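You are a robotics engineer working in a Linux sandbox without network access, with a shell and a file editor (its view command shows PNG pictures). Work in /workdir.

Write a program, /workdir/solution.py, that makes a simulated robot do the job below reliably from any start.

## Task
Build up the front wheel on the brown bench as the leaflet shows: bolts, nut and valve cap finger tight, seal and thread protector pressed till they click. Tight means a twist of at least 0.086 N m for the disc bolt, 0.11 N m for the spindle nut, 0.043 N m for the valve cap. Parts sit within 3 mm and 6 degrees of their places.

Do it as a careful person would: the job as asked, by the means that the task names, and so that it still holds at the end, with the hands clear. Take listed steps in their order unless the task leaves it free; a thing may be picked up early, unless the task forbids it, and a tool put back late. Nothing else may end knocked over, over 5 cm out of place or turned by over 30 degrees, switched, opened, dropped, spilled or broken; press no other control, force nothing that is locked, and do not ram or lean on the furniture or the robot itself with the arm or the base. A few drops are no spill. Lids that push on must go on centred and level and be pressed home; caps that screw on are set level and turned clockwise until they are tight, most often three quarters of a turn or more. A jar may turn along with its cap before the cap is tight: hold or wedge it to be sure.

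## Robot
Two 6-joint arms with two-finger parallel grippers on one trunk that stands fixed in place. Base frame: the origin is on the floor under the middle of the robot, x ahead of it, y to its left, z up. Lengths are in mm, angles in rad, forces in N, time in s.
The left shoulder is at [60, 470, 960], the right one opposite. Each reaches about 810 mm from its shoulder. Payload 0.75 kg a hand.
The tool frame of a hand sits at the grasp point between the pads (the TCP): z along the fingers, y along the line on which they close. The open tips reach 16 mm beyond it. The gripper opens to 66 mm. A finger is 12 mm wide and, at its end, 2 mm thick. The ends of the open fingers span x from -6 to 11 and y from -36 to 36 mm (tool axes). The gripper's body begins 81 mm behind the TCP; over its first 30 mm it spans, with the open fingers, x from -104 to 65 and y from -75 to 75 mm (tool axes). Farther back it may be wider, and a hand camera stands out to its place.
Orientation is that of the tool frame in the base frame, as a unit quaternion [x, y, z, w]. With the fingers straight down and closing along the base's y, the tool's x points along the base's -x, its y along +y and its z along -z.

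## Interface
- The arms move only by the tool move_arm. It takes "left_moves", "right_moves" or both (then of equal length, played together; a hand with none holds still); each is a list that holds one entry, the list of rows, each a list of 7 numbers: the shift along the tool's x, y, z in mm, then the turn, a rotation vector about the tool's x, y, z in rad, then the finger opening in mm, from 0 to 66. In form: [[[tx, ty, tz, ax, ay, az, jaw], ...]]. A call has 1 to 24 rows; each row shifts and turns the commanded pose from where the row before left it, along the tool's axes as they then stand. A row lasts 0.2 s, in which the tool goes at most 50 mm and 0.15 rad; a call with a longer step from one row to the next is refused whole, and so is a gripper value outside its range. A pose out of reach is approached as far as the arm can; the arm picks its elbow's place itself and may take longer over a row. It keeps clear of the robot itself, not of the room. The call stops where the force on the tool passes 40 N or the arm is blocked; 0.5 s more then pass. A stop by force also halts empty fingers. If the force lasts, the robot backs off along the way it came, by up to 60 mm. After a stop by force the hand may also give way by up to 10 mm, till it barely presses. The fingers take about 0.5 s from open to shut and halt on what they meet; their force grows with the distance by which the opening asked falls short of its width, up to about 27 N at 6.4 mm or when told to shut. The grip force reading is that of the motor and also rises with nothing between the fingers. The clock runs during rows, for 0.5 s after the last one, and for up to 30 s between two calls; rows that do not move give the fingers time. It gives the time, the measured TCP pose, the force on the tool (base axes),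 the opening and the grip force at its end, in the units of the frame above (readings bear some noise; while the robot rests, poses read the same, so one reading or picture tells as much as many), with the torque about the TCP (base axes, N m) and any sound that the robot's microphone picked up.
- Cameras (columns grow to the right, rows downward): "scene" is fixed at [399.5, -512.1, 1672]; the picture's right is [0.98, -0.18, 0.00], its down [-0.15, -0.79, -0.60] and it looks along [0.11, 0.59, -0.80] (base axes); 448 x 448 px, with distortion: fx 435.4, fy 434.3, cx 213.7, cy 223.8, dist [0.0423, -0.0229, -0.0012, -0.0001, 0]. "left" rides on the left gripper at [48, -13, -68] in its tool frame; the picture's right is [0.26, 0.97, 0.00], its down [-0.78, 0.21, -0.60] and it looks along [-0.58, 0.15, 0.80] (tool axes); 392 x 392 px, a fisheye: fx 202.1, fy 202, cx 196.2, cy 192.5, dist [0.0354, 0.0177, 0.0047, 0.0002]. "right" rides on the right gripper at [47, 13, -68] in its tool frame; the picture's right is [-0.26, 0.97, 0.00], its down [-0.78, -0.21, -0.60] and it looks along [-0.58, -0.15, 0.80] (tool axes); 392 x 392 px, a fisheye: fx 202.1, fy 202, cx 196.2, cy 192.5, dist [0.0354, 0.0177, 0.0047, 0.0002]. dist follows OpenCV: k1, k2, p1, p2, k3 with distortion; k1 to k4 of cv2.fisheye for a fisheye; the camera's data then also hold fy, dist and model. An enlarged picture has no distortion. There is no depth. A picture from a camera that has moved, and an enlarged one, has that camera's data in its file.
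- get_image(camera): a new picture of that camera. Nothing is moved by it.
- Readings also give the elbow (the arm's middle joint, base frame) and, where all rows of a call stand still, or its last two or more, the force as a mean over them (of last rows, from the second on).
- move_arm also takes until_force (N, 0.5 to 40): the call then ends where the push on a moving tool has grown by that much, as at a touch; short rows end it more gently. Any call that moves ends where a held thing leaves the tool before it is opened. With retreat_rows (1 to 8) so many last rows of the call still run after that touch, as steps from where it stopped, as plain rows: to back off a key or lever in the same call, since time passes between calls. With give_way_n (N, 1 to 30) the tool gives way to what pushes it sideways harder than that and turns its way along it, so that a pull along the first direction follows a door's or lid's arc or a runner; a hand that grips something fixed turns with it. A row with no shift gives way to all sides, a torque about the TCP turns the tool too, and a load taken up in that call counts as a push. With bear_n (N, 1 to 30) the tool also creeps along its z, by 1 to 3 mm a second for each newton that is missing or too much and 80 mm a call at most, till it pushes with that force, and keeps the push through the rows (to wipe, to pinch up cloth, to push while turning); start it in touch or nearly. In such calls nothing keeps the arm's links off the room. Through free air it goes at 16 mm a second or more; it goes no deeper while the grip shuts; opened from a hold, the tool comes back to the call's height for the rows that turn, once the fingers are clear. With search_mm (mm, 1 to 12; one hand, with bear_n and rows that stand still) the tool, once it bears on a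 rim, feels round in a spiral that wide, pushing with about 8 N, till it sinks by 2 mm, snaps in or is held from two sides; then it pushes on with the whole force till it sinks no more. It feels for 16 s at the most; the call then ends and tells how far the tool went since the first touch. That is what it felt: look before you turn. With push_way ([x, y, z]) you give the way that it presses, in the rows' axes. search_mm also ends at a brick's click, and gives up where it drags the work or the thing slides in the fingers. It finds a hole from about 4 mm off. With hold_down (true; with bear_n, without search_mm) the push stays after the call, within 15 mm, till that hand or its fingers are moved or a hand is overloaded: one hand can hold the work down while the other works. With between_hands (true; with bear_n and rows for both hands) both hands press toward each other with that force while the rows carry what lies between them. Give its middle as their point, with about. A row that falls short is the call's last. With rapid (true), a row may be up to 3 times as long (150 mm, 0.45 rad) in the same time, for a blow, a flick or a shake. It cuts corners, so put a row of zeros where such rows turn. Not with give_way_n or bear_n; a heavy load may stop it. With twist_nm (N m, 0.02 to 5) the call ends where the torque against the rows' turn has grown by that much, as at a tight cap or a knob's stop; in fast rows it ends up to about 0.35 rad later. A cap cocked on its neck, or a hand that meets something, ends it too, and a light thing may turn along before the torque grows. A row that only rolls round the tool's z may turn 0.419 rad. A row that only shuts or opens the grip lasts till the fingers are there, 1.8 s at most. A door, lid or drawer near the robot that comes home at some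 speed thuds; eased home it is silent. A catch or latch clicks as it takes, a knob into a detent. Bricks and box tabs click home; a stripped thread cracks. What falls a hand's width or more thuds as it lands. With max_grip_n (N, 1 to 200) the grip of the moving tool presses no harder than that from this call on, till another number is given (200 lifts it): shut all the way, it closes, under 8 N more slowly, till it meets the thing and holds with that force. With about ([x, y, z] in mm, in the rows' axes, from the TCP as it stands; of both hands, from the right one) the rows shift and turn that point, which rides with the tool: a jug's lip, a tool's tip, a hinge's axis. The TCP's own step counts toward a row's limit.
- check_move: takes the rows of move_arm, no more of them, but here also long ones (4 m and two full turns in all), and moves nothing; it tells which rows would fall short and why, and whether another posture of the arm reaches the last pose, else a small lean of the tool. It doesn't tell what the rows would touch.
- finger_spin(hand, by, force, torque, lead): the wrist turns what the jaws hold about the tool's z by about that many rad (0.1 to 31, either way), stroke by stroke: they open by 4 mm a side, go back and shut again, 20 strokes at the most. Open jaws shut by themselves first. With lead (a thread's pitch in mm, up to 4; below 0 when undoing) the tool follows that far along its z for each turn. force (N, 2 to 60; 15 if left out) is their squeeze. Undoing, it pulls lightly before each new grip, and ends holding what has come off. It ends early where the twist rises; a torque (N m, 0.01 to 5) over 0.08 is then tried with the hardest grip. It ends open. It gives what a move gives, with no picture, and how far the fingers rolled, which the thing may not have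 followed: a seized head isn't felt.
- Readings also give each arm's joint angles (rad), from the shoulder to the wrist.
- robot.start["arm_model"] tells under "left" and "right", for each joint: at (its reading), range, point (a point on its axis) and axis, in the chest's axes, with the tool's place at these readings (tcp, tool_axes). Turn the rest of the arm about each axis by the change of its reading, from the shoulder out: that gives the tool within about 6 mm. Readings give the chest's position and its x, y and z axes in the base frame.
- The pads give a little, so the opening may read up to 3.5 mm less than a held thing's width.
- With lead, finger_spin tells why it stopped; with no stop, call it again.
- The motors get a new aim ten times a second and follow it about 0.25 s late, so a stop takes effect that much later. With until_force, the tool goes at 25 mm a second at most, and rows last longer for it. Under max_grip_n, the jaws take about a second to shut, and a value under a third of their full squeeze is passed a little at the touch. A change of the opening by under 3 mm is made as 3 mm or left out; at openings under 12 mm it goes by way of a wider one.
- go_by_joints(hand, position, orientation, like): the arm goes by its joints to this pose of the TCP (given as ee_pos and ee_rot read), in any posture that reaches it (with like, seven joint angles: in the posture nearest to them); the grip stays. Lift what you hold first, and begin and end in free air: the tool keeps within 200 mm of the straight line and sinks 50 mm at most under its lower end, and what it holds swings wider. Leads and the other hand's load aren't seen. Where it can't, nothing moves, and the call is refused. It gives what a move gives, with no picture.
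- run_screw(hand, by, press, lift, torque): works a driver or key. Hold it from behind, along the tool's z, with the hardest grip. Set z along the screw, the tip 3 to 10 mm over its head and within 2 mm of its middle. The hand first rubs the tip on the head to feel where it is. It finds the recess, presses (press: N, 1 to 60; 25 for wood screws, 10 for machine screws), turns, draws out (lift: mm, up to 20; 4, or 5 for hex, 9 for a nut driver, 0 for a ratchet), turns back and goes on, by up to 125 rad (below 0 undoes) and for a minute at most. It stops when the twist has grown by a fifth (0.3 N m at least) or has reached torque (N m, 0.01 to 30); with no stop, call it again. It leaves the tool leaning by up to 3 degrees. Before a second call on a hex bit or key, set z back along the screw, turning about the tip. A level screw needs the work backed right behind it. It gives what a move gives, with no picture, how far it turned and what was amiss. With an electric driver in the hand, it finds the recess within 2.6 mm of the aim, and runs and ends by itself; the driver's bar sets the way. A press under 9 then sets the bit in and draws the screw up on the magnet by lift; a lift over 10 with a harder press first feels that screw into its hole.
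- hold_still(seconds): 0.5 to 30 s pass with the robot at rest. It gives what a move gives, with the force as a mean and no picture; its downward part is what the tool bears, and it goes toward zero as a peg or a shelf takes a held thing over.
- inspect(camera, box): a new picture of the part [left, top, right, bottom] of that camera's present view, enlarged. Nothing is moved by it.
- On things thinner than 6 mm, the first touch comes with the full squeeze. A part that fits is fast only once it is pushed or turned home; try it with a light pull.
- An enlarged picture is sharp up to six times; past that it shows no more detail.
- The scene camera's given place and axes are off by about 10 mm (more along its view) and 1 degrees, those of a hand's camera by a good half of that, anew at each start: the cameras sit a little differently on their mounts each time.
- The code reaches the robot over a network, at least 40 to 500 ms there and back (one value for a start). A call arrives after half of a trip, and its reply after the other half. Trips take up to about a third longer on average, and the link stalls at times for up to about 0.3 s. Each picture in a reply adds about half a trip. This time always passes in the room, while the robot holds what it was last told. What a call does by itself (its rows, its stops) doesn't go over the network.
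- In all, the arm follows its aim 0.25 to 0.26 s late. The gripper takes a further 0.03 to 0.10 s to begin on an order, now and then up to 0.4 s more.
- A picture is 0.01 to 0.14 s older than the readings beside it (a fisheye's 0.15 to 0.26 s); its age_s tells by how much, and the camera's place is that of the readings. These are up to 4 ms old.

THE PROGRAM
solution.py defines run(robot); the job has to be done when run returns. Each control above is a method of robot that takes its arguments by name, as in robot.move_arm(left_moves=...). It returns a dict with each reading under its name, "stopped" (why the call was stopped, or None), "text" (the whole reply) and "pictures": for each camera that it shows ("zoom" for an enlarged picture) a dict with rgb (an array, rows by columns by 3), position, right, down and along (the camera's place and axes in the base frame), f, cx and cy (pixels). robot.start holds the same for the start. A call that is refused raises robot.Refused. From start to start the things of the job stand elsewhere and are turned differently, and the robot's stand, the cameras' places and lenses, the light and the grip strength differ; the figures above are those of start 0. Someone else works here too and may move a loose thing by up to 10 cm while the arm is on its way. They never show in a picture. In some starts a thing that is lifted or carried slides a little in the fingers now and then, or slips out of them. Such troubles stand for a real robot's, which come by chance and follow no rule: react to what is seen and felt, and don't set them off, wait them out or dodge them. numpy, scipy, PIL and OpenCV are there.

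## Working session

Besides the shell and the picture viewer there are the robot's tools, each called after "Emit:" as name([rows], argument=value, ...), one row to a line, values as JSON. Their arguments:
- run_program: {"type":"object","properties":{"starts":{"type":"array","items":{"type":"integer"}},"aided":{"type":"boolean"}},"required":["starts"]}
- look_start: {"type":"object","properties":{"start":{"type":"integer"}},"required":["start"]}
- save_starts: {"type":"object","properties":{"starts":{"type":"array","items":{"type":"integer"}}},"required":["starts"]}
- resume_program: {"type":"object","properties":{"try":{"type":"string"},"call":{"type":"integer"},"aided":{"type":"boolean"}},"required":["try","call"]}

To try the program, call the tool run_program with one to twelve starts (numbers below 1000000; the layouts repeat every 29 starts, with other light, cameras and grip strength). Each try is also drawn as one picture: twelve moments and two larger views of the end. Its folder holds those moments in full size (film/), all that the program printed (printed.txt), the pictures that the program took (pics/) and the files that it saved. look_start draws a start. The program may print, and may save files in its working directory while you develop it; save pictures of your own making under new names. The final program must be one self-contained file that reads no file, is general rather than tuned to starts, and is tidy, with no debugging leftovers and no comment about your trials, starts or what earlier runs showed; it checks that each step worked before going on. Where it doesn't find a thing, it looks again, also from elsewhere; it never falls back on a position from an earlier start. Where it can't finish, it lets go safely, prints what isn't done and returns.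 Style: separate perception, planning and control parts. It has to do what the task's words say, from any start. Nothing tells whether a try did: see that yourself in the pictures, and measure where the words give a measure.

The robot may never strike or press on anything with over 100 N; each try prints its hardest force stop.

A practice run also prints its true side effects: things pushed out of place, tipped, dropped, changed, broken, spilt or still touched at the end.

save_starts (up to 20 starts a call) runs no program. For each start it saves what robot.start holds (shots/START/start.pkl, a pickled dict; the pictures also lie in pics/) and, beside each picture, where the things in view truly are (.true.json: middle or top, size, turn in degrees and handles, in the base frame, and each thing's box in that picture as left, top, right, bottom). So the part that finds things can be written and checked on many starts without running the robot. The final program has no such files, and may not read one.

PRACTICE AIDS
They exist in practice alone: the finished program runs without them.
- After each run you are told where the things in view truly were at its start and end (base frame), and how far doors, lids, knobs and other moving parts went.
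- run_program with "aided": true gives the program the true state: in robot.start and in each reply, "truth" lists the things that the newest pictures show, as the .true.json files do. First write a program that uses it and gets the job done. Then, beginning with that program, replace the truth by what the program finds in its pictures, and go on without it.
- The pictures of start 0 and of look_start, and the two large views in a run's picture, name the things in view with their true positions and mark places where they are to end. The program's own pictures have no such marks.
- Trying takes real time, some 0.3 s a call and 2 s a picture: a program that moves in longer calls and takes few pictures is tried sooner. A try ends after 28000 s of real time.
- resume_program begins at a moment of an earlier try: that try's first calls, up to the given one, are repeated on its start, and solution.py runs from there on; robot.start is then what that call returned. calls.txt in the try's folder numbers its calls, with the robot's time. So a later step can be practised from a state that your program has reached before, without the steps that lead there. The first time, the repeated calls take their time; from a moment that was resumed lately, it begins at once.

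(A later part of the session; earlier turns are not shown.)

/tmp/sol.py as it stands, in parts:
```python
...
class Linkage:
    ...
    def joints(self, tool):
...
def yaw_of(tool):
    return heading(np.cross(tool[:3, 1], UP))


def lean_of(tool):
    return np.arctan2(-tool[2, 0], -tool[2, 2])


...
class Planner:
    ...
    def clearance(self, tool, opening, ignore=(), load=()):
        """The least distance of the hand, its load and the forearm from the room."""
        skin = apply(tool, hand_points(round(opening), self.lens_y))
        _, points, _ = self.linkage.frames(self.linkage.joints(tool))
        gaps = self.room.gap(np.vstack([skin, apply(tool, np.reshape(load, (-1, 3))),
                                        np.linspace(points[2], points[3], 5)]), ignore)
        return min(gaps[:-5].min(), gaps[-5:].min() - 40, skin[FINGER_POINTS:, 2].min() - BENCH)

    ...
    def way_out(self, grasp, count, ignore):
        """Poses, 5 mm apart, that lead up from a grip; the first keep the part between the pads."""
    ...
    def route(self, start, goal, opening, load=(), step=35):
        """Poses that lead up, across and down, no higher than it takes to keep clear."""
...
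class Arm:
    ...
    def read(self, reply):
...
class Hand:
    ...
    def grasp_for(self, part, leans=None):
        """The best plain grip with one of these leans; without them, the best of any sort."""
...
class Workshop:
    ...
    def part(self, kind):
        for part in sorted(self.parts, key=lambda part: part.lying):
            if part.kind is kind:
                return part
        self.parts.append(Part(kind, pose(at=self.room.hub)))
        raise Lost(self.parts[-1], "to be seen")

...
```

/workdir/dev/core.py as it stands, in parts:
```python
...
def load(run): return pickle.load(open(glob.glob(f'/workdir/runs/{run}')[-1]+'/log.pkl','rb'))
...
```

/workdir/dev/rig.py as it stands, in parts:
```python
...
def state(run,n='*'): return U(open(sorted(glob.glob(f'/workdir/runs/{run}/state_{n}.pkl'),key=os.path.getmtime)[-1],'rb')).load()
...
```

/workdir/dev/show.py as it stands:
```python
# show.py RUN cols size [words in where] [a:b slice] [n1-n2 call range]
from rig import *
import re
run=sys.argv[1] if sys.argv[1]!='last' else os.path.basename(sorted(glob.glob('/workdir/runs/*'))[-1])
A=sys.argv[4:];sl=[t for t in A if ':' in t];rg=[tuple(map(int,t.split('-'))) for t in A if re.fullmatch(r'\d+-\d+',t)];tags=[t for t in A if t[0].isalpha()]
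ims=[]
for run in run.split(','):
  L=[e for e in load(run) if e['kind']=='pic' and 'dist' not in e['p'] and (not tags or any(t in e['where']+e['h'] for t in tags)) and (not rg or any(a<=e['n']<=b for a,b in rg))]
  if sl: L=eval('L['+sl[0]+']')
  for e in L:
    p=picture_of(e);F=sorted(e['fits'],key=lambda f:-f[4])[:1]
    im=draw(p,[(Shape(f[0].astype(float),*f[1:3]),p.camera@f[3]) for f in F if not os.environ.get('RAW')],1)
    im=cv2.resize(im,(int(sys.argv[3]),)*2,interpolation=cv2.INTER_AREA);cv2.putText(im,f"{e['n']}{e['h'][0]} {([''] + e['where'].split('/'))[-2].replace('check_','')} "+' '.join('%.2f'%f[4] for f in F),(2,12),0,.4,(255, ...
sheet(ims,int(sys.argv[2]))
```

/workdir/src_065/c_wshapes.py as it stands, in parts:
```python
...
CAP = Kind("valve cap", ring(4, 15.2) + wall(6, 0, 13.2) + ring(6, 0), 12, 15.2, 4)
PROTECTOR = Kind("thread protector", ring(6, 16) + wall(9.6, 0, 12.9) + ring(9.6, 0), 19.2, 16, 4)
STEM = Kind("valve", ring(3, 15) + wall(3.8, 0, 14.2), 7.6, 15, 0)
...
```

```bash
cd /workdir/dev; python3 show.py 065_start141 4 330 826-880; cat mv.py; python3 mv.py 065_start141 830 860
```

```text
# mv.py RUN a b [thing]: the moves between two calls, toe from the hub
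from rig import *
run=sys.argv[1] if sys.argv[1]!='last' else os.path.basename(sorted(glob.glob('/workdir/runs/*'))[-1]);a,b=map(int,sys.argv[2:4])
hub=state('*_start'+run.split('start')[1]).room.hub*[1,1,0];np.set_printoptions(precision=1);last=None
for e in load(run):
    if a<=e['n']<=b and e['kind']=='move' and 'tool' in e and e['name']!='hold_still' and not('approach' in e['where'] or 'settle' in e['where'] and e['name']=='move_arm' and not os.environ.get('ALL')):
        h=e['h'];print(e['n'],e['where'][-16:],apply(e['tool'],TOE)-hub,'g',apply(e['goal'],TOE)-hub,'y%d l%d'%(yaw_of(e['tool'])/DEG,lean_of(e['tool'])/DEG),e['r'][h+'_gripper_width'],np.round(e['r'][h+'_wrist_force']),(e['r']['stopped'] or '')[:50],e['r'].get('heard') or '')
    elif a<=e['n']<=b and e['kind']=='pic' and sys.argv[4:] and e.get('truth'):
        t=[(list(np.round(np.array(t[0])-hub)),t[1],t[2]) for t in tr(sys.argv[4],e['truth']) if t[0][2]>780 or sys.argv[5:]]
        if t!=last: print(e['n'],str(t).replace('np.float64',''))
        last=t
831 ead/start/travel [ 26.2 -23.3 903.3] g [ 25.4 -24.7 904.3] y-44 l9 11.0 [ 28. -14.   1.]  
834 r/feel_face/move [ 20.7 -18.9 888.7] g [ 20.  -18.8 889.5] y-44 l11 11.0 [ 25. -12.   0.]  
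835 /enter/feel_face [ 18.5 -17.1 888. ] g [ 20.  -18.8 889.5] y-44 l11 11.0 [ 25. -13.   1.]  
836 /enter/feel_face [ 21.9 -18.9 887.2] g [ 20.  -18.8 881.5] y-44 l11 11.0 [-18.   9.   4.]  
837 /enter/feel_face [ 25.3 -25.6 892.4] g [ 26.4 -25.1 892.5] y-44 l11 11.0 [-20.  10.  -2.]  
839 art/enter/settle [ 27.3 -25.4 891.7] g [ 26.4 -25.1 891.2] y-44 l11 11.0 [-20.   9.  -2.]  
841 art/enter/settle [ 26.8 -25.1 890.9] g [ 26.4 -25.1 891.2] y-44 l11 11.0 [-21.  11.  -2.]  
842 read/start/enter [ 24.5 -22.5 886.8] g [ 26.4 -25.1 891.2] y-44 l10 11.0 [ 25. -13.  -1.]  
843 read/start/enter [ 25.9 -25.3 884.5] g [ 26.4 -25.1 884.2] y-44 l11 11.0 [-20.   9.  -1.]  
844 enter/shift/move [ 28.4 -26.7 883.2] g [ 26.4 -25.1 877.2] y-44 l12 11.0 [12. -6. 14.]  
845 read/start/enter [ 26.6 -25.7 881.7] g [ 26.4 -25.1 877.2] y-44 l11 11.0 [18. -9.  4.]  
848 hread/lower/move [ 28.5 -25.9 883.5] g [ 28.1 -26.  878.5] y-44 l7 11.0 [-22.  12.   2.]  
849 read/let_go/grip [ 28.2 -26.  883.5] g [ 28.1 -26.  878.5] y-44 l7 20.9 [-6.  3. -2.]  
850 let_go/rise/move [ 28.  -26.1 914.2] g [ 28.1 -26.  913.9] y-44 l6 20.9 [-24.  12.  -6.]  
851 let_go/rise/move [ 28.  -26.2 918.7] g [ 28.1 -26.  918.7] y-44 l7 20.9 [-4.  2.  0.]  
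852 olt/screw/travel [ 24.1 -26.  915. ] g [ 23.4 -26.5 915. ] y-11 l10 20.9 [ 3. -1.  5.]  
853 screw/gauge/move [ 23.4 -26.2 880.4] g [ 23.4 -26.5 879.8] y-11 l10 20.9 [ 4. -1.  6.]  
857 crew/turn/settle [ 23.2 -26.6 877.5] g [ 23.4 -26.5 876.8] y-11 l9 20.9 [-19.  10.  -1.]  
858 /screw/turn/grip [ 24.6 -30.7 878.5] g [ 23.4 -26.5 876.8] y-11 l10 3.8 [ 3. -2.  4.]  
859 /screw/turn/grip [ 24.4 -31.  878.5] g [ 23.4 -26.5 876.8] y-11 l10 21.7 [0. 1. 0.]  
```

View /tmp/m.png

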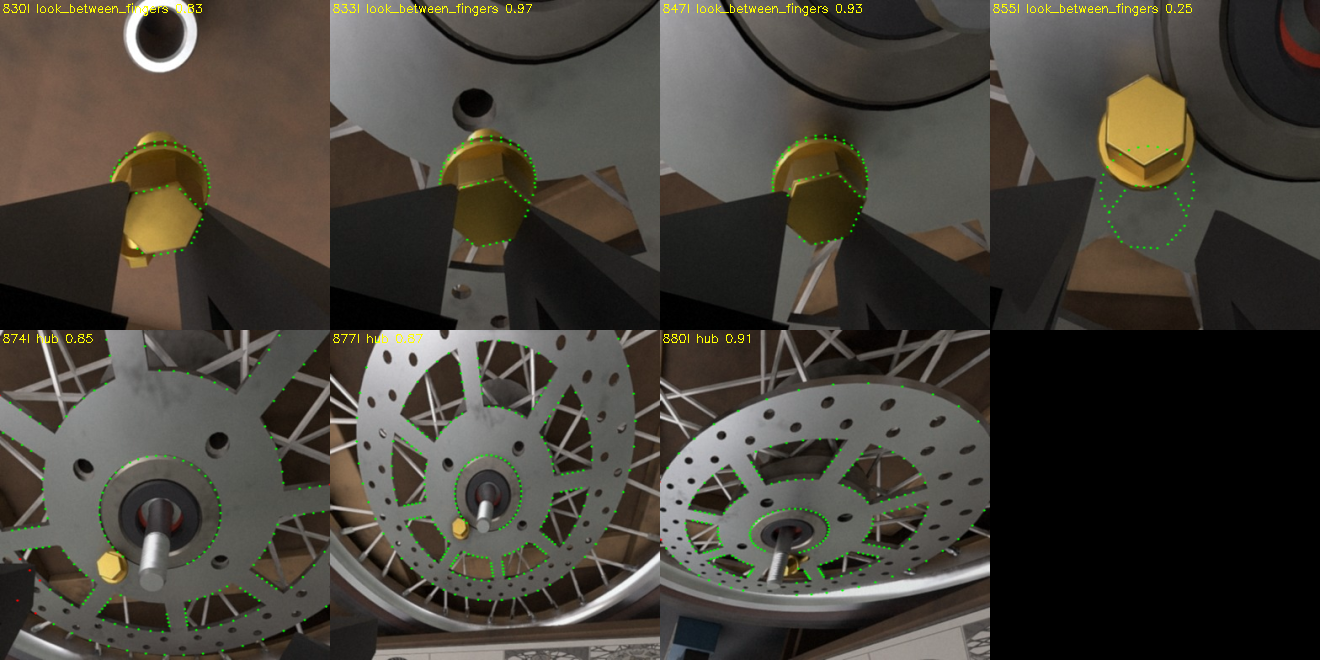

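```bash
cd /workdir/dev; grep -n "THREADS\|SEATS" -A3 ../src/c_wshapes.py | head -20; cat > entries.py <<'EOF'
import re,glob,sys,numpy as np
rows=[]
for f in sorted(glob.glob('/workdir/runs/06[2-9]_*/said.txt')):
    L=open(f).read().split('\n')
    for i,l in enumerate(L):
        if 'fetched disc bolt' in l:
            lean=float(l.split()[-1]);face=None;ins=[];tries=0;h=None;sw=[]
            for m in L[i+1:i+60]:
                t=m.split('] ',1)[-1];v=[float(x) for x in re.findall(r'-?\d+\.\d*',t)]
                if t.startswith('face'): face=v[0]
                elif t.startswith('try'): tries+=1
                elif t.startswith('in '): ins.append((v[2],v[3]))
                elif t.startswith('hold') and len(v)>5: sw.append(v[5])
                elif t.startswith('height'): h=(v[0],v[5]);break
                elif 'TROUBLE' in t: break
            if ins and h: rows.append((ins[-1][1],ins[-1][0],face,lean,tries,len(ins),h[0],h[1],sw[-1],f[14:-9]+':'+l.split()[0][1:]))
rows.sort()
print(len(rows));print('sunk z face lean tries nin gauge sup swivel')
for r in rows[:28]+rows[-3:]: print(*r)
a=np.array([r[:9] for r in rows]);print(a.mean(0).round(2),a.std(0).round(2));print(np.percentile(a[:,0],[5,25,50,75,95]),np.percentile(a[:,1],[0,5,25,50,75,95,99,100]));print(np.bincount(a[:,4].astype(int)),np.bincount(a[:,5].astype(int)));print(np.corrcoef(a[:,1],a[:,2])[0,1],np.polyfit(a[:,2],a[:,1],1))
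EOF
python3 entries.py
```

```text
60:SEATS = {TUBE: 790, BEARING: 850, SEAL: 862, BOLT: 854.5, COLLAR: 862, WASHER: 884, NUT: 886.7,
61-         CAP: 868.8, PROTECTOR: 900}
62-
63-
--
72:THREADS = {BOLT: Thread(862, 1.25, 15.8, 4), NUT: Thread(894, 1.25, 2.8, 15),
73-           CAP: Thread(871, 0.8, 4.5, 7)}
74-
75-
119
sunk z face lean tries nin gauge sup swivel
5.17 -5.47 -0.3 5.4 2 2 861.63 0.98 3.62 062_start37:1265
5.18 -5.91 -0.73 15.31 5 5 861.73 0.87 0.42 062_start30:756
5.56 -7.0 -1.45 40.08 1 1 861.15 1.0 1.48 064_start106:660
5.66 -7.14 -1.48 35.06 2 1 861.52 0.98 1.12 064_start90:1852
5.73 -7.72 -1.99 50.39 1 1 861.63 1.0 0.35 062_start39:1681
5.73 -7.01 -1.29 34.96 1 1 861.63 0.83 -1.12 062_start32:1972
5.81 -4.08 1.73 10.27 1 1 859.86 0.25 -4.35 065_start141:828
5.84 -7.31 -1.47 44.86 4 2 861.44 0.94 -4.48 064_start115:1147
5.86 -6.28 -0.42 25.32 8 4 861.55 0.92 -11.75 062_start30:1212
5.91 -6.2 -0.29 35.19 1 1 862.15 0.94 0.18 062_start45:1241
5.92 -7.06 -1.14 20.37 1 1 862.52 0.98 1.47 065_start127:1500
5.97 -7.2 -1.24 55.56 2 2 861.67 0.94 3.19 065_start126:1057
6.03 -7.39 -1.36 45.63 1 1 861.25 0.96 0.34 064_start115:754
6.03 -6.87 -0.84 55.35 1 1 861.72 0.91 0.14 064_start90:849
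6.06 -6.89 -0.83 55.08 1 1 861.7 0.94 -0.04 064_start104:1348
6.07 -7.21 -1.14 5.33 2 2 861.2 1.0 2.04 064_start109:1252
6.12 -7.83 -1.72 10.9 1 1 860.82 1.0 1.37 062_start54:698
6.17 -7.46 -1.3 40.25 1 1 861.69 0.98 0.84 064_start99:738
6.19 -7.29 -1.1 10.11 1 1 861.28 0.98 -0.47 065_start124:1225
6.2 -6.79 -0.59 40.4 1 1 862.09 0.94 0.15 062_start40:1321
6.21 -6.75 -0.54 54.93 1 1 861.74 0.94 -0.03 065_start126:684
6.22 -6.4 -0.19 40.14 1 1 861.8 1.0 0.81 065_start121:659
6.23 -7.96 -1.73 39.99 1 1 861.49 0.83 0.86 062_start32:1663
6.25 -7.15 -0.89 5.6 1 1 861.13 1.0 2.4 065_start124:1587
6.25 -7.11 -0.87 30.2 1 1 861.09 1.0 2.38 065_start144:1511
6.28 -7.33 -1.05 10.42 2 2 861.29 0.98 -0.75 065_start123:705
6.34 -8.49 -2.15 30.11 1 1 861.48 0.98 0.36 064_start111:1484
6.34 -6.97 -0.63 5.32 1 1 861.86 0.98 0.32 062_start55:1412
8.2 -8.93 -0.74 10.51 2 2 862.44 0.98 0.45 065_start123:1318
8.22 -9.04 -0.82 15.28 1 1 862.26 0.96 0.55 064_start96:639
8.35 -9.08 -0.73 20.51 2 2 861.92 1.0 0.74 064_start106:1274
[ 6.6600e+00 -7.3300e+00 -6.7000e-01  2.5070e+01  1.4900e+00  1.3700e+00
  8.6163e+02  9.6000e-01  4.8000e-01] [ 0.54  0.75  0.66 17.57  1.08  0.74  0.42  0.08  2.16]
[5.802 6.355 6.66  6.93  7.506] [-10.65    -8.337   -7.64    -7.32    -7.02    -6.192   -5.5456  -4.08  ]
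[ 0 85 26  0  3  4  0  0  1] [ 0 87 26  1  4  1]
0.7116634994832669 [ 0.80862506 -6.78173771]
```

```bash
cd /workdir/dev; python3 mv.py 065_start116 2628 2654; python3 show.py 065_start116 4 300 2630-2657; cd ..; for f in runs/06[2-5]_*/said.txt; do sed -n '/cp 13/,$p' $f | grep "push\|snap\|pop\|tamp\|height\|fetched" | sed -E 's/^\[[0-9]+ [0-9]+s\] //; s/thread protector //; s/\[[^]]* ([0-9.]+) *\] \[[^]]* (-?[0-9.]+) *\] [0-9.]+/\1 F\2/; s/>>.* None//; s/(height [0-9.]+).*/\1/' | head -12 | tr '\n' '|' | sed "s|^|${f:5:12} |"; echo; done | grep fetched | cut -c1-260
```

```text
2628 enter/shift/move [  1.4  -0.8 912. ] g [ -0.4  -0.  908.9] y-28 l45 17.9 [-1.  0.  5.]  
2629 ctor/start/enter [ -0.2   0.1 908.9] g [ -0.4  -0.  908.9] y-28 l44 17.9 [ 8. -5. -4.]  
2632 _protector/twist [  0.1   0.4 907.1] g [  0.4  -0.  908.9] y-28 l45 17.9 [ 25. -10.   2.]  
2633 _protector/twist [ -0.5   0.4 906.3] g [  0.4  -0.  907.1] y-28 l44 17.9 [ 6. -3.  2.]  
2634 _protector/twist [ -0.2   0.8 905.1] g [  0.4  -0.  906.3] y-28 l45 17.9 [14. -6. 10.]  
2635 _protector/twist [ -0.    0.7 903.6] g [  0.4  -0.  905.2] y-28 l44 17.9 [14. -7. 17.]  
2636 ector/relax/move [ -0.    0.6 904.9] g [ -0.    0.7 903.6] y-28 l45 17.9 [ 4. -1. -2.]  
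2637 ctor/let_go/grip [ -0.3   0.8 904.6] g [ -0.    0.7 903.6] y-28 l45 27.8 [ 7. -3. -2.]  
2638 let_go/rise/move [  0.3   0.5 934.7] g [ -0.    0.7 935. ] y-28 l44 27.8 [ 5. -1. -6.]  
2639 ee_height/travel [-41.2  16.3 943.7] g [-39.   17.3 944.1] y-24 l39 65.9 [20. -9. -2.]  
2642 k_home/tamp/grip [-42.3  18.3 942.6] g [-39.   17.3 944.1] y-24 l39 2.2 [11. -5. -4.]  
2645 home/tamp/settle [  1.    0.3 925.1] g [  0.    0.  923.4] y-28 l45 2.2 [-18.   8.  -0.]  
2647 home/tamp/settle [ -0.4  -0.1 923.7] g [  0.    0.  923.4] y-28 l44 2.2 [-19.   8.  -0.]  
2648 /tamp/shift/move [ -0.4  -1.8 916.8] g [  0.    0.  916.4] y-28 l45 2.2 [-8.  3.  5.]  
2649 _home/tamp/twist [ -1.1  -1.5 916. ] g [ -0.    0.  916.8] y-18 l44 2.2 [-6.  3. 14.]  
2650 _home/tamp/twist [ -2.2  -6.8 914.4] g [  0.5   0.8 916.1] y-39 l44 1.9 [-10.   2.  12.]  
2651 /tamp/relax/move [ -4.6 -10.6 911.3] g [ -2.2  -6.8 914.4] y-40 l44 1.9 [ 9. -4.  4.]  snap
2652 e/tamp/rise/move [ -6.5 -10.7 912.2] g [ -2.2  -6.8 931.5] y-40 l43 3.2 [  6.  -5. -22.]  
2653 e/tamp/rise/move [ -3.4  -8.3 952.4] g [ -2.2  -6.8 947.7] y-40 l45 2.2 [ 0.  0. -6.]  pop
2654 ee_height/travel [-39.2  16.9 943.2] g [-39.   17.3 944.1] y-23 l40 65.9 [20. -8. -1.]  
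062_start32/ fetched 39.91|push 6 904.37 F0.5|push 10 901.54 F4.5| snap|push 14 899.34 F14.6|height 899.32|
062_start40/ fetched 35.14|push 6 902.72 F3.3|push 10 900. F15.2| snap|push 14 898.71 F21.4|height 899.79|
062_start44/ fetched 30.14|push 6 900.6 F5.3|push 10 900.21 F12.8| snap|push 14 899.1 F20.7|height 900.05|
062_start45/ fetched 34.90|push 6 901.81 F1.9|push 10 900.49 F16.5|push 14 900.29 F18.1| snap|push 18 899.19 F24.3|height 899.91|
062_start50/ fetched 4.77|push 6 899.87 F3.3| snap|push 10 898.07 F17.6|height 900.77|
062_start54/ fetched 9.77|push 6 907.1 F1.9|push 10 904.51 F-2.8|push 14 900.62 F7.9|push 18 899.82 F19.5|height 901.34|tamp 12 [ 0.06 -0.28 -2.83] 914.51 [-1.6  1.4 16.4]| snap|tamp 12 [ 0.08  0.34 -3.89] 913.45 [-13.2   4.5  11.6]|height 899.89|
064_start104 fetched 45.01|push 6 901.91 F2.9|push 10 900.44 F17.7| snap|push 14 899.46 F20.1|height 899.62|
064_start106 fetched 15.18|push 6 901.26 F-0.3|push 10 899.95 F17.| snap|push 14 898.85 F17.9|height 899.67|
064_start108 fetched 4.99|push 6 901.56 F1.9|push 10 900.46 F4.4|push 14 900.46 F8.8|push 18 900.36 F15.4|height 900.88|tamp 12 [ 0.81 -0.05 -2.23] 914.65 [-0.4 -0.6 13.8]|tamp 12 [ 0.96 -0.22 -2.46] 914.41 [-0.7  0.9 12.4]|tamp 12 [ 0.25 -0.1  -2.28] 914.60 [
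064_start109 fetched 4.94|push 6 900. F8.5|push 10 899.9 F12.4|push 14 899.9 F13.4| snap|push 18 898.89 F12.9|height 899.99|
064_start111 fetched 30.00|push 6 906.54 F1.2|push 10 906.1 F0.|push 14 902.82 F8.7|push 18 899.53 F23.1|height 900.89|tamp 12 [ 0.5  -1.12 -2.4 ] 914.49 [-16.    7.1  13. ]|tamp 12 [-1.82  0.02 -2.23] 914.66 [-13.4   4.9   5. ]|tamp 12 [-0.22 -0.87 -2.78] 914
064_start90/ fetched 39.78|push 6 900.55 F3.5|push 10 900.19 F17.9| snap|push 14 899.09 F21.|height 899.97|
064_start93/ fetched 19.84|push 6 901.92 F3.6| snap|push 10 899.52 F17.6|height 900.00|
064_start96/ fetched 20.04|push 6 900.55 F4.9|push 10 899.97 F16.|push 14 899.88 F21.3| snap|push 18 898.93 F24.7|height 899.87|
064_start99/ fetched 34.94|push 6 903.08 F3.|push 10 899.45 F15.1| snap|push 14 898.37 F20.7|height 900.36|
065_start116 fetched 44.74|push 6 903.9 F2.2|push 10 903.07 F2.3|push 14 901.93 F9.8|push 18 900.38 F17.4|height 901.38|tamp 12 [-1.1  -1.54 -1.38] 916.01 [-5.7  3.1 14.2]|tamp 12 [-2.19 -6.83 -3.02] 914.37 [-10.5   1.9  11.7]| snap| pop|height 900.40|height 9
065_start117 fetched 20.09|push 6 900.99 F0.1| snap|push 10 899.5 F14.7|height 900.09|
065_start118 fetched 15.03|push 6 903.84 F3.2|push 10 899.96 F11.5| snap|push 14 898.49 F23.9|height 899.76|
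065_start124 fetched 4.80|push 6 897.98 F1.4| snap|push 10 896.65 F19.5|height 899.97|
065_start126 fetched 44.39|push 6 900.94 F1.6|push 10 901.07 F0.8|push 14 900.58 F11.7|push 18 900.37 F14.5|height 901.46| snap|tamp 12 [ 0.27 -0.33 -4.38] 913.09 [-12.1   6.7  11.9]|height 900.04|
065_start127 fetched 34.82|push 6 902.4 F-0.7| snap|push 10 898.92 F14.7|height 899.03|
065_start142 fetched 19.84|push 6 905.17 F2.2|push 10 901.38 F-1.4|push 14 900.3 F16.5| snap|push 18 899.3 F21.1|height 899.83|
065_start144 fetched 29.93|push 6 901.46 F-1.|push 10 900.48 F8.2|push 14 900.18 F12.9| snap|push 18 899.29 F18.5|height 900.35|
```

View /tmp/m.png

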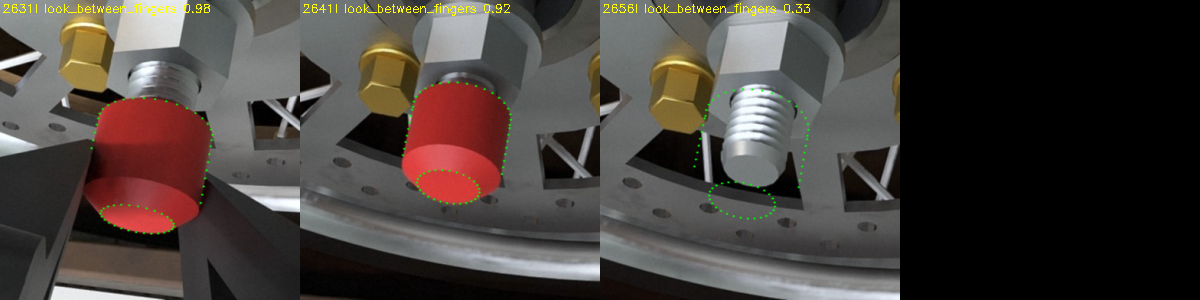

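```bash
cd /workdir/dev; python3 - <<'EOF'
from rig import *
core.say=lambda *a,**k:None
run='065_start121';shop=state(run,2032);L=load(run);h=shop.left;pl=h.planner
p=shop.part(PROTECTOR);print(p.place,shop.room.hub)
for e in L:
    if 2033<=e['n']<=2042 and e['kind']=='move' and 'tool' in e:
        t=e['tool'];print(e['n'],e['where'][-22:],t[:3,3],round(yaw_of(t)/DEG),round(lean_of(t)/DEG),e['q'],e['r'][e['h']+'_wrist_force'],e['r']['left_elbow'],len(e['args'].get('left_moves',[[]])[0]),round(pl.clearance(t,26),1))
g=h.grasp_for(p);t=g.tool;print(g.merit,t[:3,3],yaw_of(t)/DEG,lean_of(t)/DEG,t[2,1],pl.linkage.joints(t))
way=pl.way_out(g,16,(p,));print([ (w[:3,3].round().tolist(),round(pl.clearance(w,g.opening,('bench',p)),1)) for w in way[::3]])
start=[e for e in L if e['n']==2034][0]['goal']
for w in pl.route(start,way[-1],g.opening): print(w[:3,3].round(),pl.linkage.joints(w),round(pl.clearance(w,g.opening),1))
EOF
```

```text
[348.76 408.59 740.  ] [604.16 283.19 865.04]
2033 ing/watch_wheel/travel [566.42 294.96 978.98] -19 25 [-0.32  0.35  1.43 -0.04  0.92  0.02] [-13.3, 4.3, -1.4] [209.1, 419.9, 1222.1] 11 56.3
2034 look/come_to_rest/wait [566.82 294.65 979.28] -19 25 [-0.32  0.35  1.43 -0.04  0.92  0.02] [-13.2, 3.6, -3.7] [209.9, 420.2, 1221.9] 0 56.3
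2036 erry/take/hover/travel [429.32 300.28 868.45] 93 -43 [-0.08  0.36  1.96 -0.96  1.03 -1.14] [2.0, -0.4, 5.0] [222.0, 458.0, 1218.7] 24 11.4
2037 erry/take/hover/travel [427.4  306.87 871.16] 111 -48 [-0.01  0.35  2.07 -1.18  1.02 -1.3 ] [-10.2, 0.2, 0.5] [219.1, 467.8, 1221.0] 24 4.6
2038 take/hover/travel/rest [427.2  306.9  870.96] 111 -48 [-0.01  0.35  2.07 -1.18  1.02 -1.3 ] [0.3, -0.4, -3.5] [219.1, 467.8, 1221.0] 0 4.7
2039 ds/withdraw/relax/move [426.52 306.95 870.66] 111 -48 [-0.01  0.35  2.07 -1.17  1.02 -1.31] [-3.9, -1.0, -1.7] [219.1, 467.8, 1221.0] 1 5.2
2040 ar_hands/withdraw/grip [426.6  306.72 871.16] 110 -48 [-0.01  0.35  2.07 -1.18  1.03 -1.3 ] [-6.6, -0.6, 1.7] [219.1, 467.8, 1221.0] 1 4.6
2041 nds/withdraw/rise/move [427.5  307.68 938.01] 111 -47 [-0.01  0.19  2.02 -1.07  1.12 -1.51] [1.3, -0.7, -7.7] [175.9, 469.1, 1243.0] 9 46.7
2042 ar_hands/withdraw/grip [427.5  307.68 938.01] 111 -47 [-0.01  0.19  2.02 -1.07  1.12 -1.51] [2.4, -0.6, -7.5] [175.9, 469.1, 1243.0] 1 46.7
6.638187732384321 [342.39 413.77 762.88] -44.98289706497394 53.76005454966583 0.08358874995780567 [ 0.3   0.59  2.71 -2.2   1.03 -2.88]
[([342.0, 414.0, 763.0], np.float64(10.0)), ([335.0, 420.0, 773.0], np.float64(18.7)), ([325.0, 427.0, 778.0], np.float64(21.0)), ([314.0, 430.0, 786.0], np.float64(12.3)), ([312.0, 418.0, 791.0], np.float64(9.8)), ([312.0, 403.0, 793.0], np.float64(9.8))]
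[558. 298. 967.] [-0.32  0.34  1.47 -0.04  0.92 -0.05] 51.1
[551. 300. 957.] [-0.31  0.34  1.5  -0.08  0.92 -0.11] 49.4
[544. 301. 947.] [-0.3   0.34  1.52 -0.12  0.93 -0.16] 50.2
[537. 302. 938.] [-0.29  0.35  1.55 -0.17  0.93 -0.21] 44.9
[530. 303. 930.] [-0.28  0.35  1.58 -0.21  0.93 -0.27] 39.1
[522. 304. 921.] [-0.26  0.35  1.6  -0.25  0.93 -0.32] 30.9
[515. 305. 913.] [-0.25  0.35  1.63 -0.29  0.93 -0.38] 23.3
[508. 305. 906.] [-0.24  0.35  1.66 -0.33  0.94 -0.43] 16.6
[501. 306. 899.] [-0.23  0.35  1.68 -0.37  0.94 -0.48] 9.5
[493. 306. 893.] [-0.22  0.36  1.71 -0.41  0.94 -0.54] 6.6
[486. 307. 887.] [-0.21  0.36  1.73 -0.46  0.94 -0.59] 6.8
[479. 307. 881.] [-0.2   0.36  1.76 -0.5   0.94 -0.64] 1.9
[472. 307. 876.] [-0.19  0.36  1.79 -0.54  0.95 -0.7 ] 4.7
[466. 307. 871.] [-0.18  0.36  1.81 -0.58  0.95 -0.75] 7.6
[459. 307. 867.] [-0.17  0.36  1.84 -0.62  0.95 -0.81] 8.7
[453. 307. 863.] [-0.16  0.36  1.86 -0.66  0.95 -0.86] 5.3
[447. 307. 859.] [-0.14  0.37  1.89 -0.7   0.95 -0.91] 2.3
[441. 307. 856.] [-0.13  0.37  1.92 -0.74  0.95 -0.97] -0.2
[435. 308. 853.] [-0.12  0.37  1.94 -0.79  0.96 -1.02] -2.3
[429. 308. 850.] [-0.11  0.37  1.97 -0.83  0.96 -1.07] -4.1
[424. 308. 847.] [-0.1   0.37  2.   -0.87  0.96 -1.13] -7.5
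[419. 308. 845.] [-0.09  0.37  2.02 -0.91  0.96 -1.18] -10.7
[414. 308. 843.] [-0.08  0.38  2.05 -0.95  0.96 -1.23] -13.6
[410. 308. 841.] [-0.07  0.38  2.07 -0.99  0.97 -1.29] -16.3
[405. 309. 839.] [-0.06  0.38  2.1  -1.03  0.97 -1.34] -18.8
[401. 309. 837.] [-0.05  0.38  2.13 -1.08  0.97 -1.4 ] -21.1
[398. 310. 836.] [-0.03  0.38  2.15 -1.12  0.97 -1.45] -18.7
[394. 311. 834.] [-0.02  0.38  2.18 -1.16  0.97 -1.5 ] -17.7
[391. 312. 833.] [-0.01  0.39  2.21 -1.2   0.98 -1.56] -19.1
[387. 313. 832.] [-0.    0.39  2.23 -1.24  0.98 -1.61] -26.0
[384. 314. 831.] [ 0.01  0.39  2.26 -1.28  0.98 -1.66] -31.4
[381. 315. 830.] [ 0.02  0.39  2.28 -1.32  0.98 -1.72] -33.9
[379. 317. 829.] [ 0.03  0.39  2.31 -1.37  0.98 -1.77] -30.5
[376. 319. 827.] [ 0.04  0.39  2.34 -1.41  0.99 -1.82] -33.2
[374. 321. 826.] [ 0.05  0.39  2.36 -1.45  0.99 -1.88] -33.3
[371. 323. 825.] [ 0.06  0.4   2.39 -1.49  0.99 -1.93] -31.2
[369. 326. 824.] [ 0.08  0.4   2.41 -1.53  0.99 -1.99] -33.2
[366. 328. 823.] [ 0.09  0.4   2.44 -1.57  0.99 -2.04] -31.7
[364. 331. 821.] [ 0.1   0.4   2.47 -1.61  1.   -2.09] -34.1
[362. 334. 820.] [ 0.11  0.4   2.49 -1.65  1.   -2.15] -28.1
[359. 338. 818.] [ 0.12  0.4   2.52 -1.7   1.   -2.2 ] -25.2
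[357. 341. 817.] [ 0.13  0.41  2.55 -1.74  1.   -2.25] -27.3
[354. 345. 815.] [ 0.14  0.41  2.57 -1.78  1.   -2.31] -29.7
[351. 349. 814.] [ 0.15  0.41  2.6  -1.82  1.01 -2.36] -33.5
[349. 353. 812.] [ 0.16  0.41  2.62 -1.86  1.01 -2.42] -33.6
[346. 358. 810.] [ 0.17  0.41  2.65 -1.9   1.01 -2.47] -32.8
[342. 362. 808.] [ 0.18  0.41  2.68 -1.94  1.01 -2.52] -28.6
[339. 367. 806.] [ 0.2   0.42  2.7  -1.99  1.01 -2.58] -23.7
[335. 372. 804.] [ 0.21  0.42  2.73 -2.03  1.01 -2.63] -18.2
[331. 377. 802.] [ 0.22  0.42  2.75 -2.07  1.02 -2.68] -12.0
[327. 382. 800.] [ 0.23  0.42  2.78 -2.11  1.02 -2.74] -5.3
[322. 387. 798.] [ 0.24  0.42  2.81 -2.15  1.02 -2.79] 2.1
[317. 393. 796.] [ 0.25  0.42  2.83 -2.19  1.02 -2.84] 10.0
[312. 398. 794.] [ 0.26  0.42  2.86 -2.23  1.02 -2.9 ] 9.8
```

View /workdir/runs/065_start121/film.png

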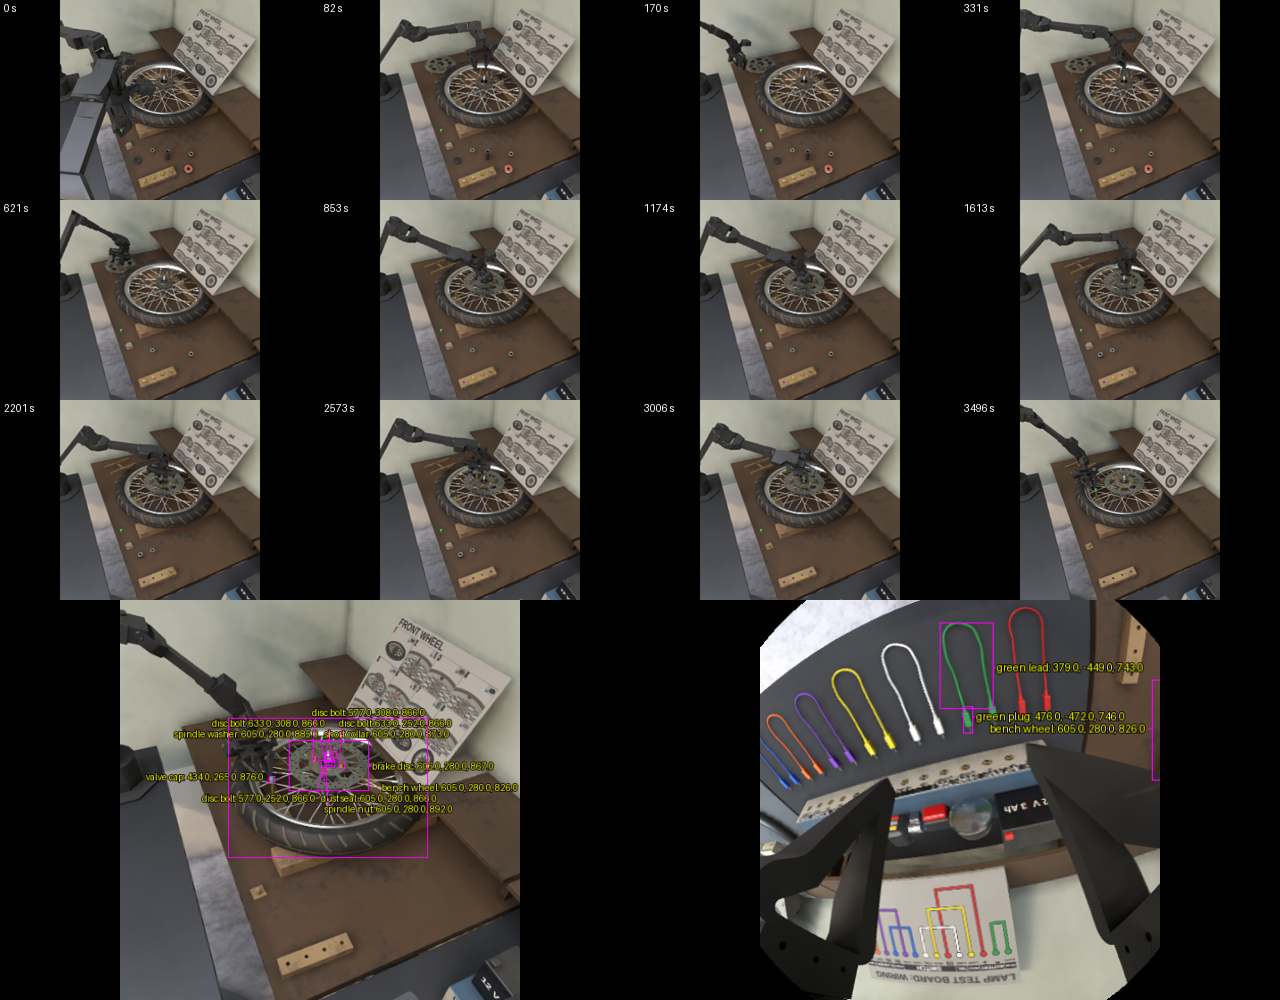

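```bash
cd /workdir; ls; wc -l src/*.py; ls dev; ls -d */ | head -50; ls tries 2>/dev/null | tail -20
```

```text
dev
mont.py
pics
runs
shots
solution.py
src
src_060
src_062
src_064
src_065
start0
   174 src/a_geometry.py
    21 src/b_parts.py
   315 src/c_vision.py
   149 src/c_wshapes.py
   114 src/d_calib.py
   352 src/e_sight.py
   654 src/f_plan.py
   224 src/g_arm.py
   186 src/h_handling.py
   292 src/i_shop.py
   455 src/j_steps.py
    53 src/k_main.py
  2989 total
__pycache__
build.py
cal.pkl
cal1.py
cal2.py
cal3.py
cal4.py
cal5.py
cal_0.pkl
cal_8.pkl
core.py
cramp.py
det1.py
det2.py
det3.py
disc1.py
disc10.py
disc9.py
disclog.py
dry.py
ed.py
entries.py
exp008.py
exp027.py
exp028.py
exp030.py
exp_drop.py
exp_lie.py
fall1.py
fing1.py
fing2.py
fing3.py
fit0.py
fric.py
geo0.py
geo1.py
geo2.py
geo3.py
hand1.py
hand2.py
hand3.py
held.py
held1.py
held2.py
hs.py
hub1.py
hub2.py
kin1.py
lag1.py
lag2.py
lag3.py
lag4.py
lag5.py
lag6.py
lib0.py
lie1.py
lie2.py
lie3.py
main.py
main_drop.py
maxtrouble
meas1.py
mock.py
mv.py
nutlog.py
plan1.py
plan2.py
plan3.py
plan4.py
rig.py
sd.sh
show.py
shp.py
st.py
st1.py
st2.py
sup1.py
tint1.py
tmax
upto
yaws.py
dev/
pics/
runs/
shots/
src/
src_060/
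src_062/
src_064/
src_065/
start0/
```

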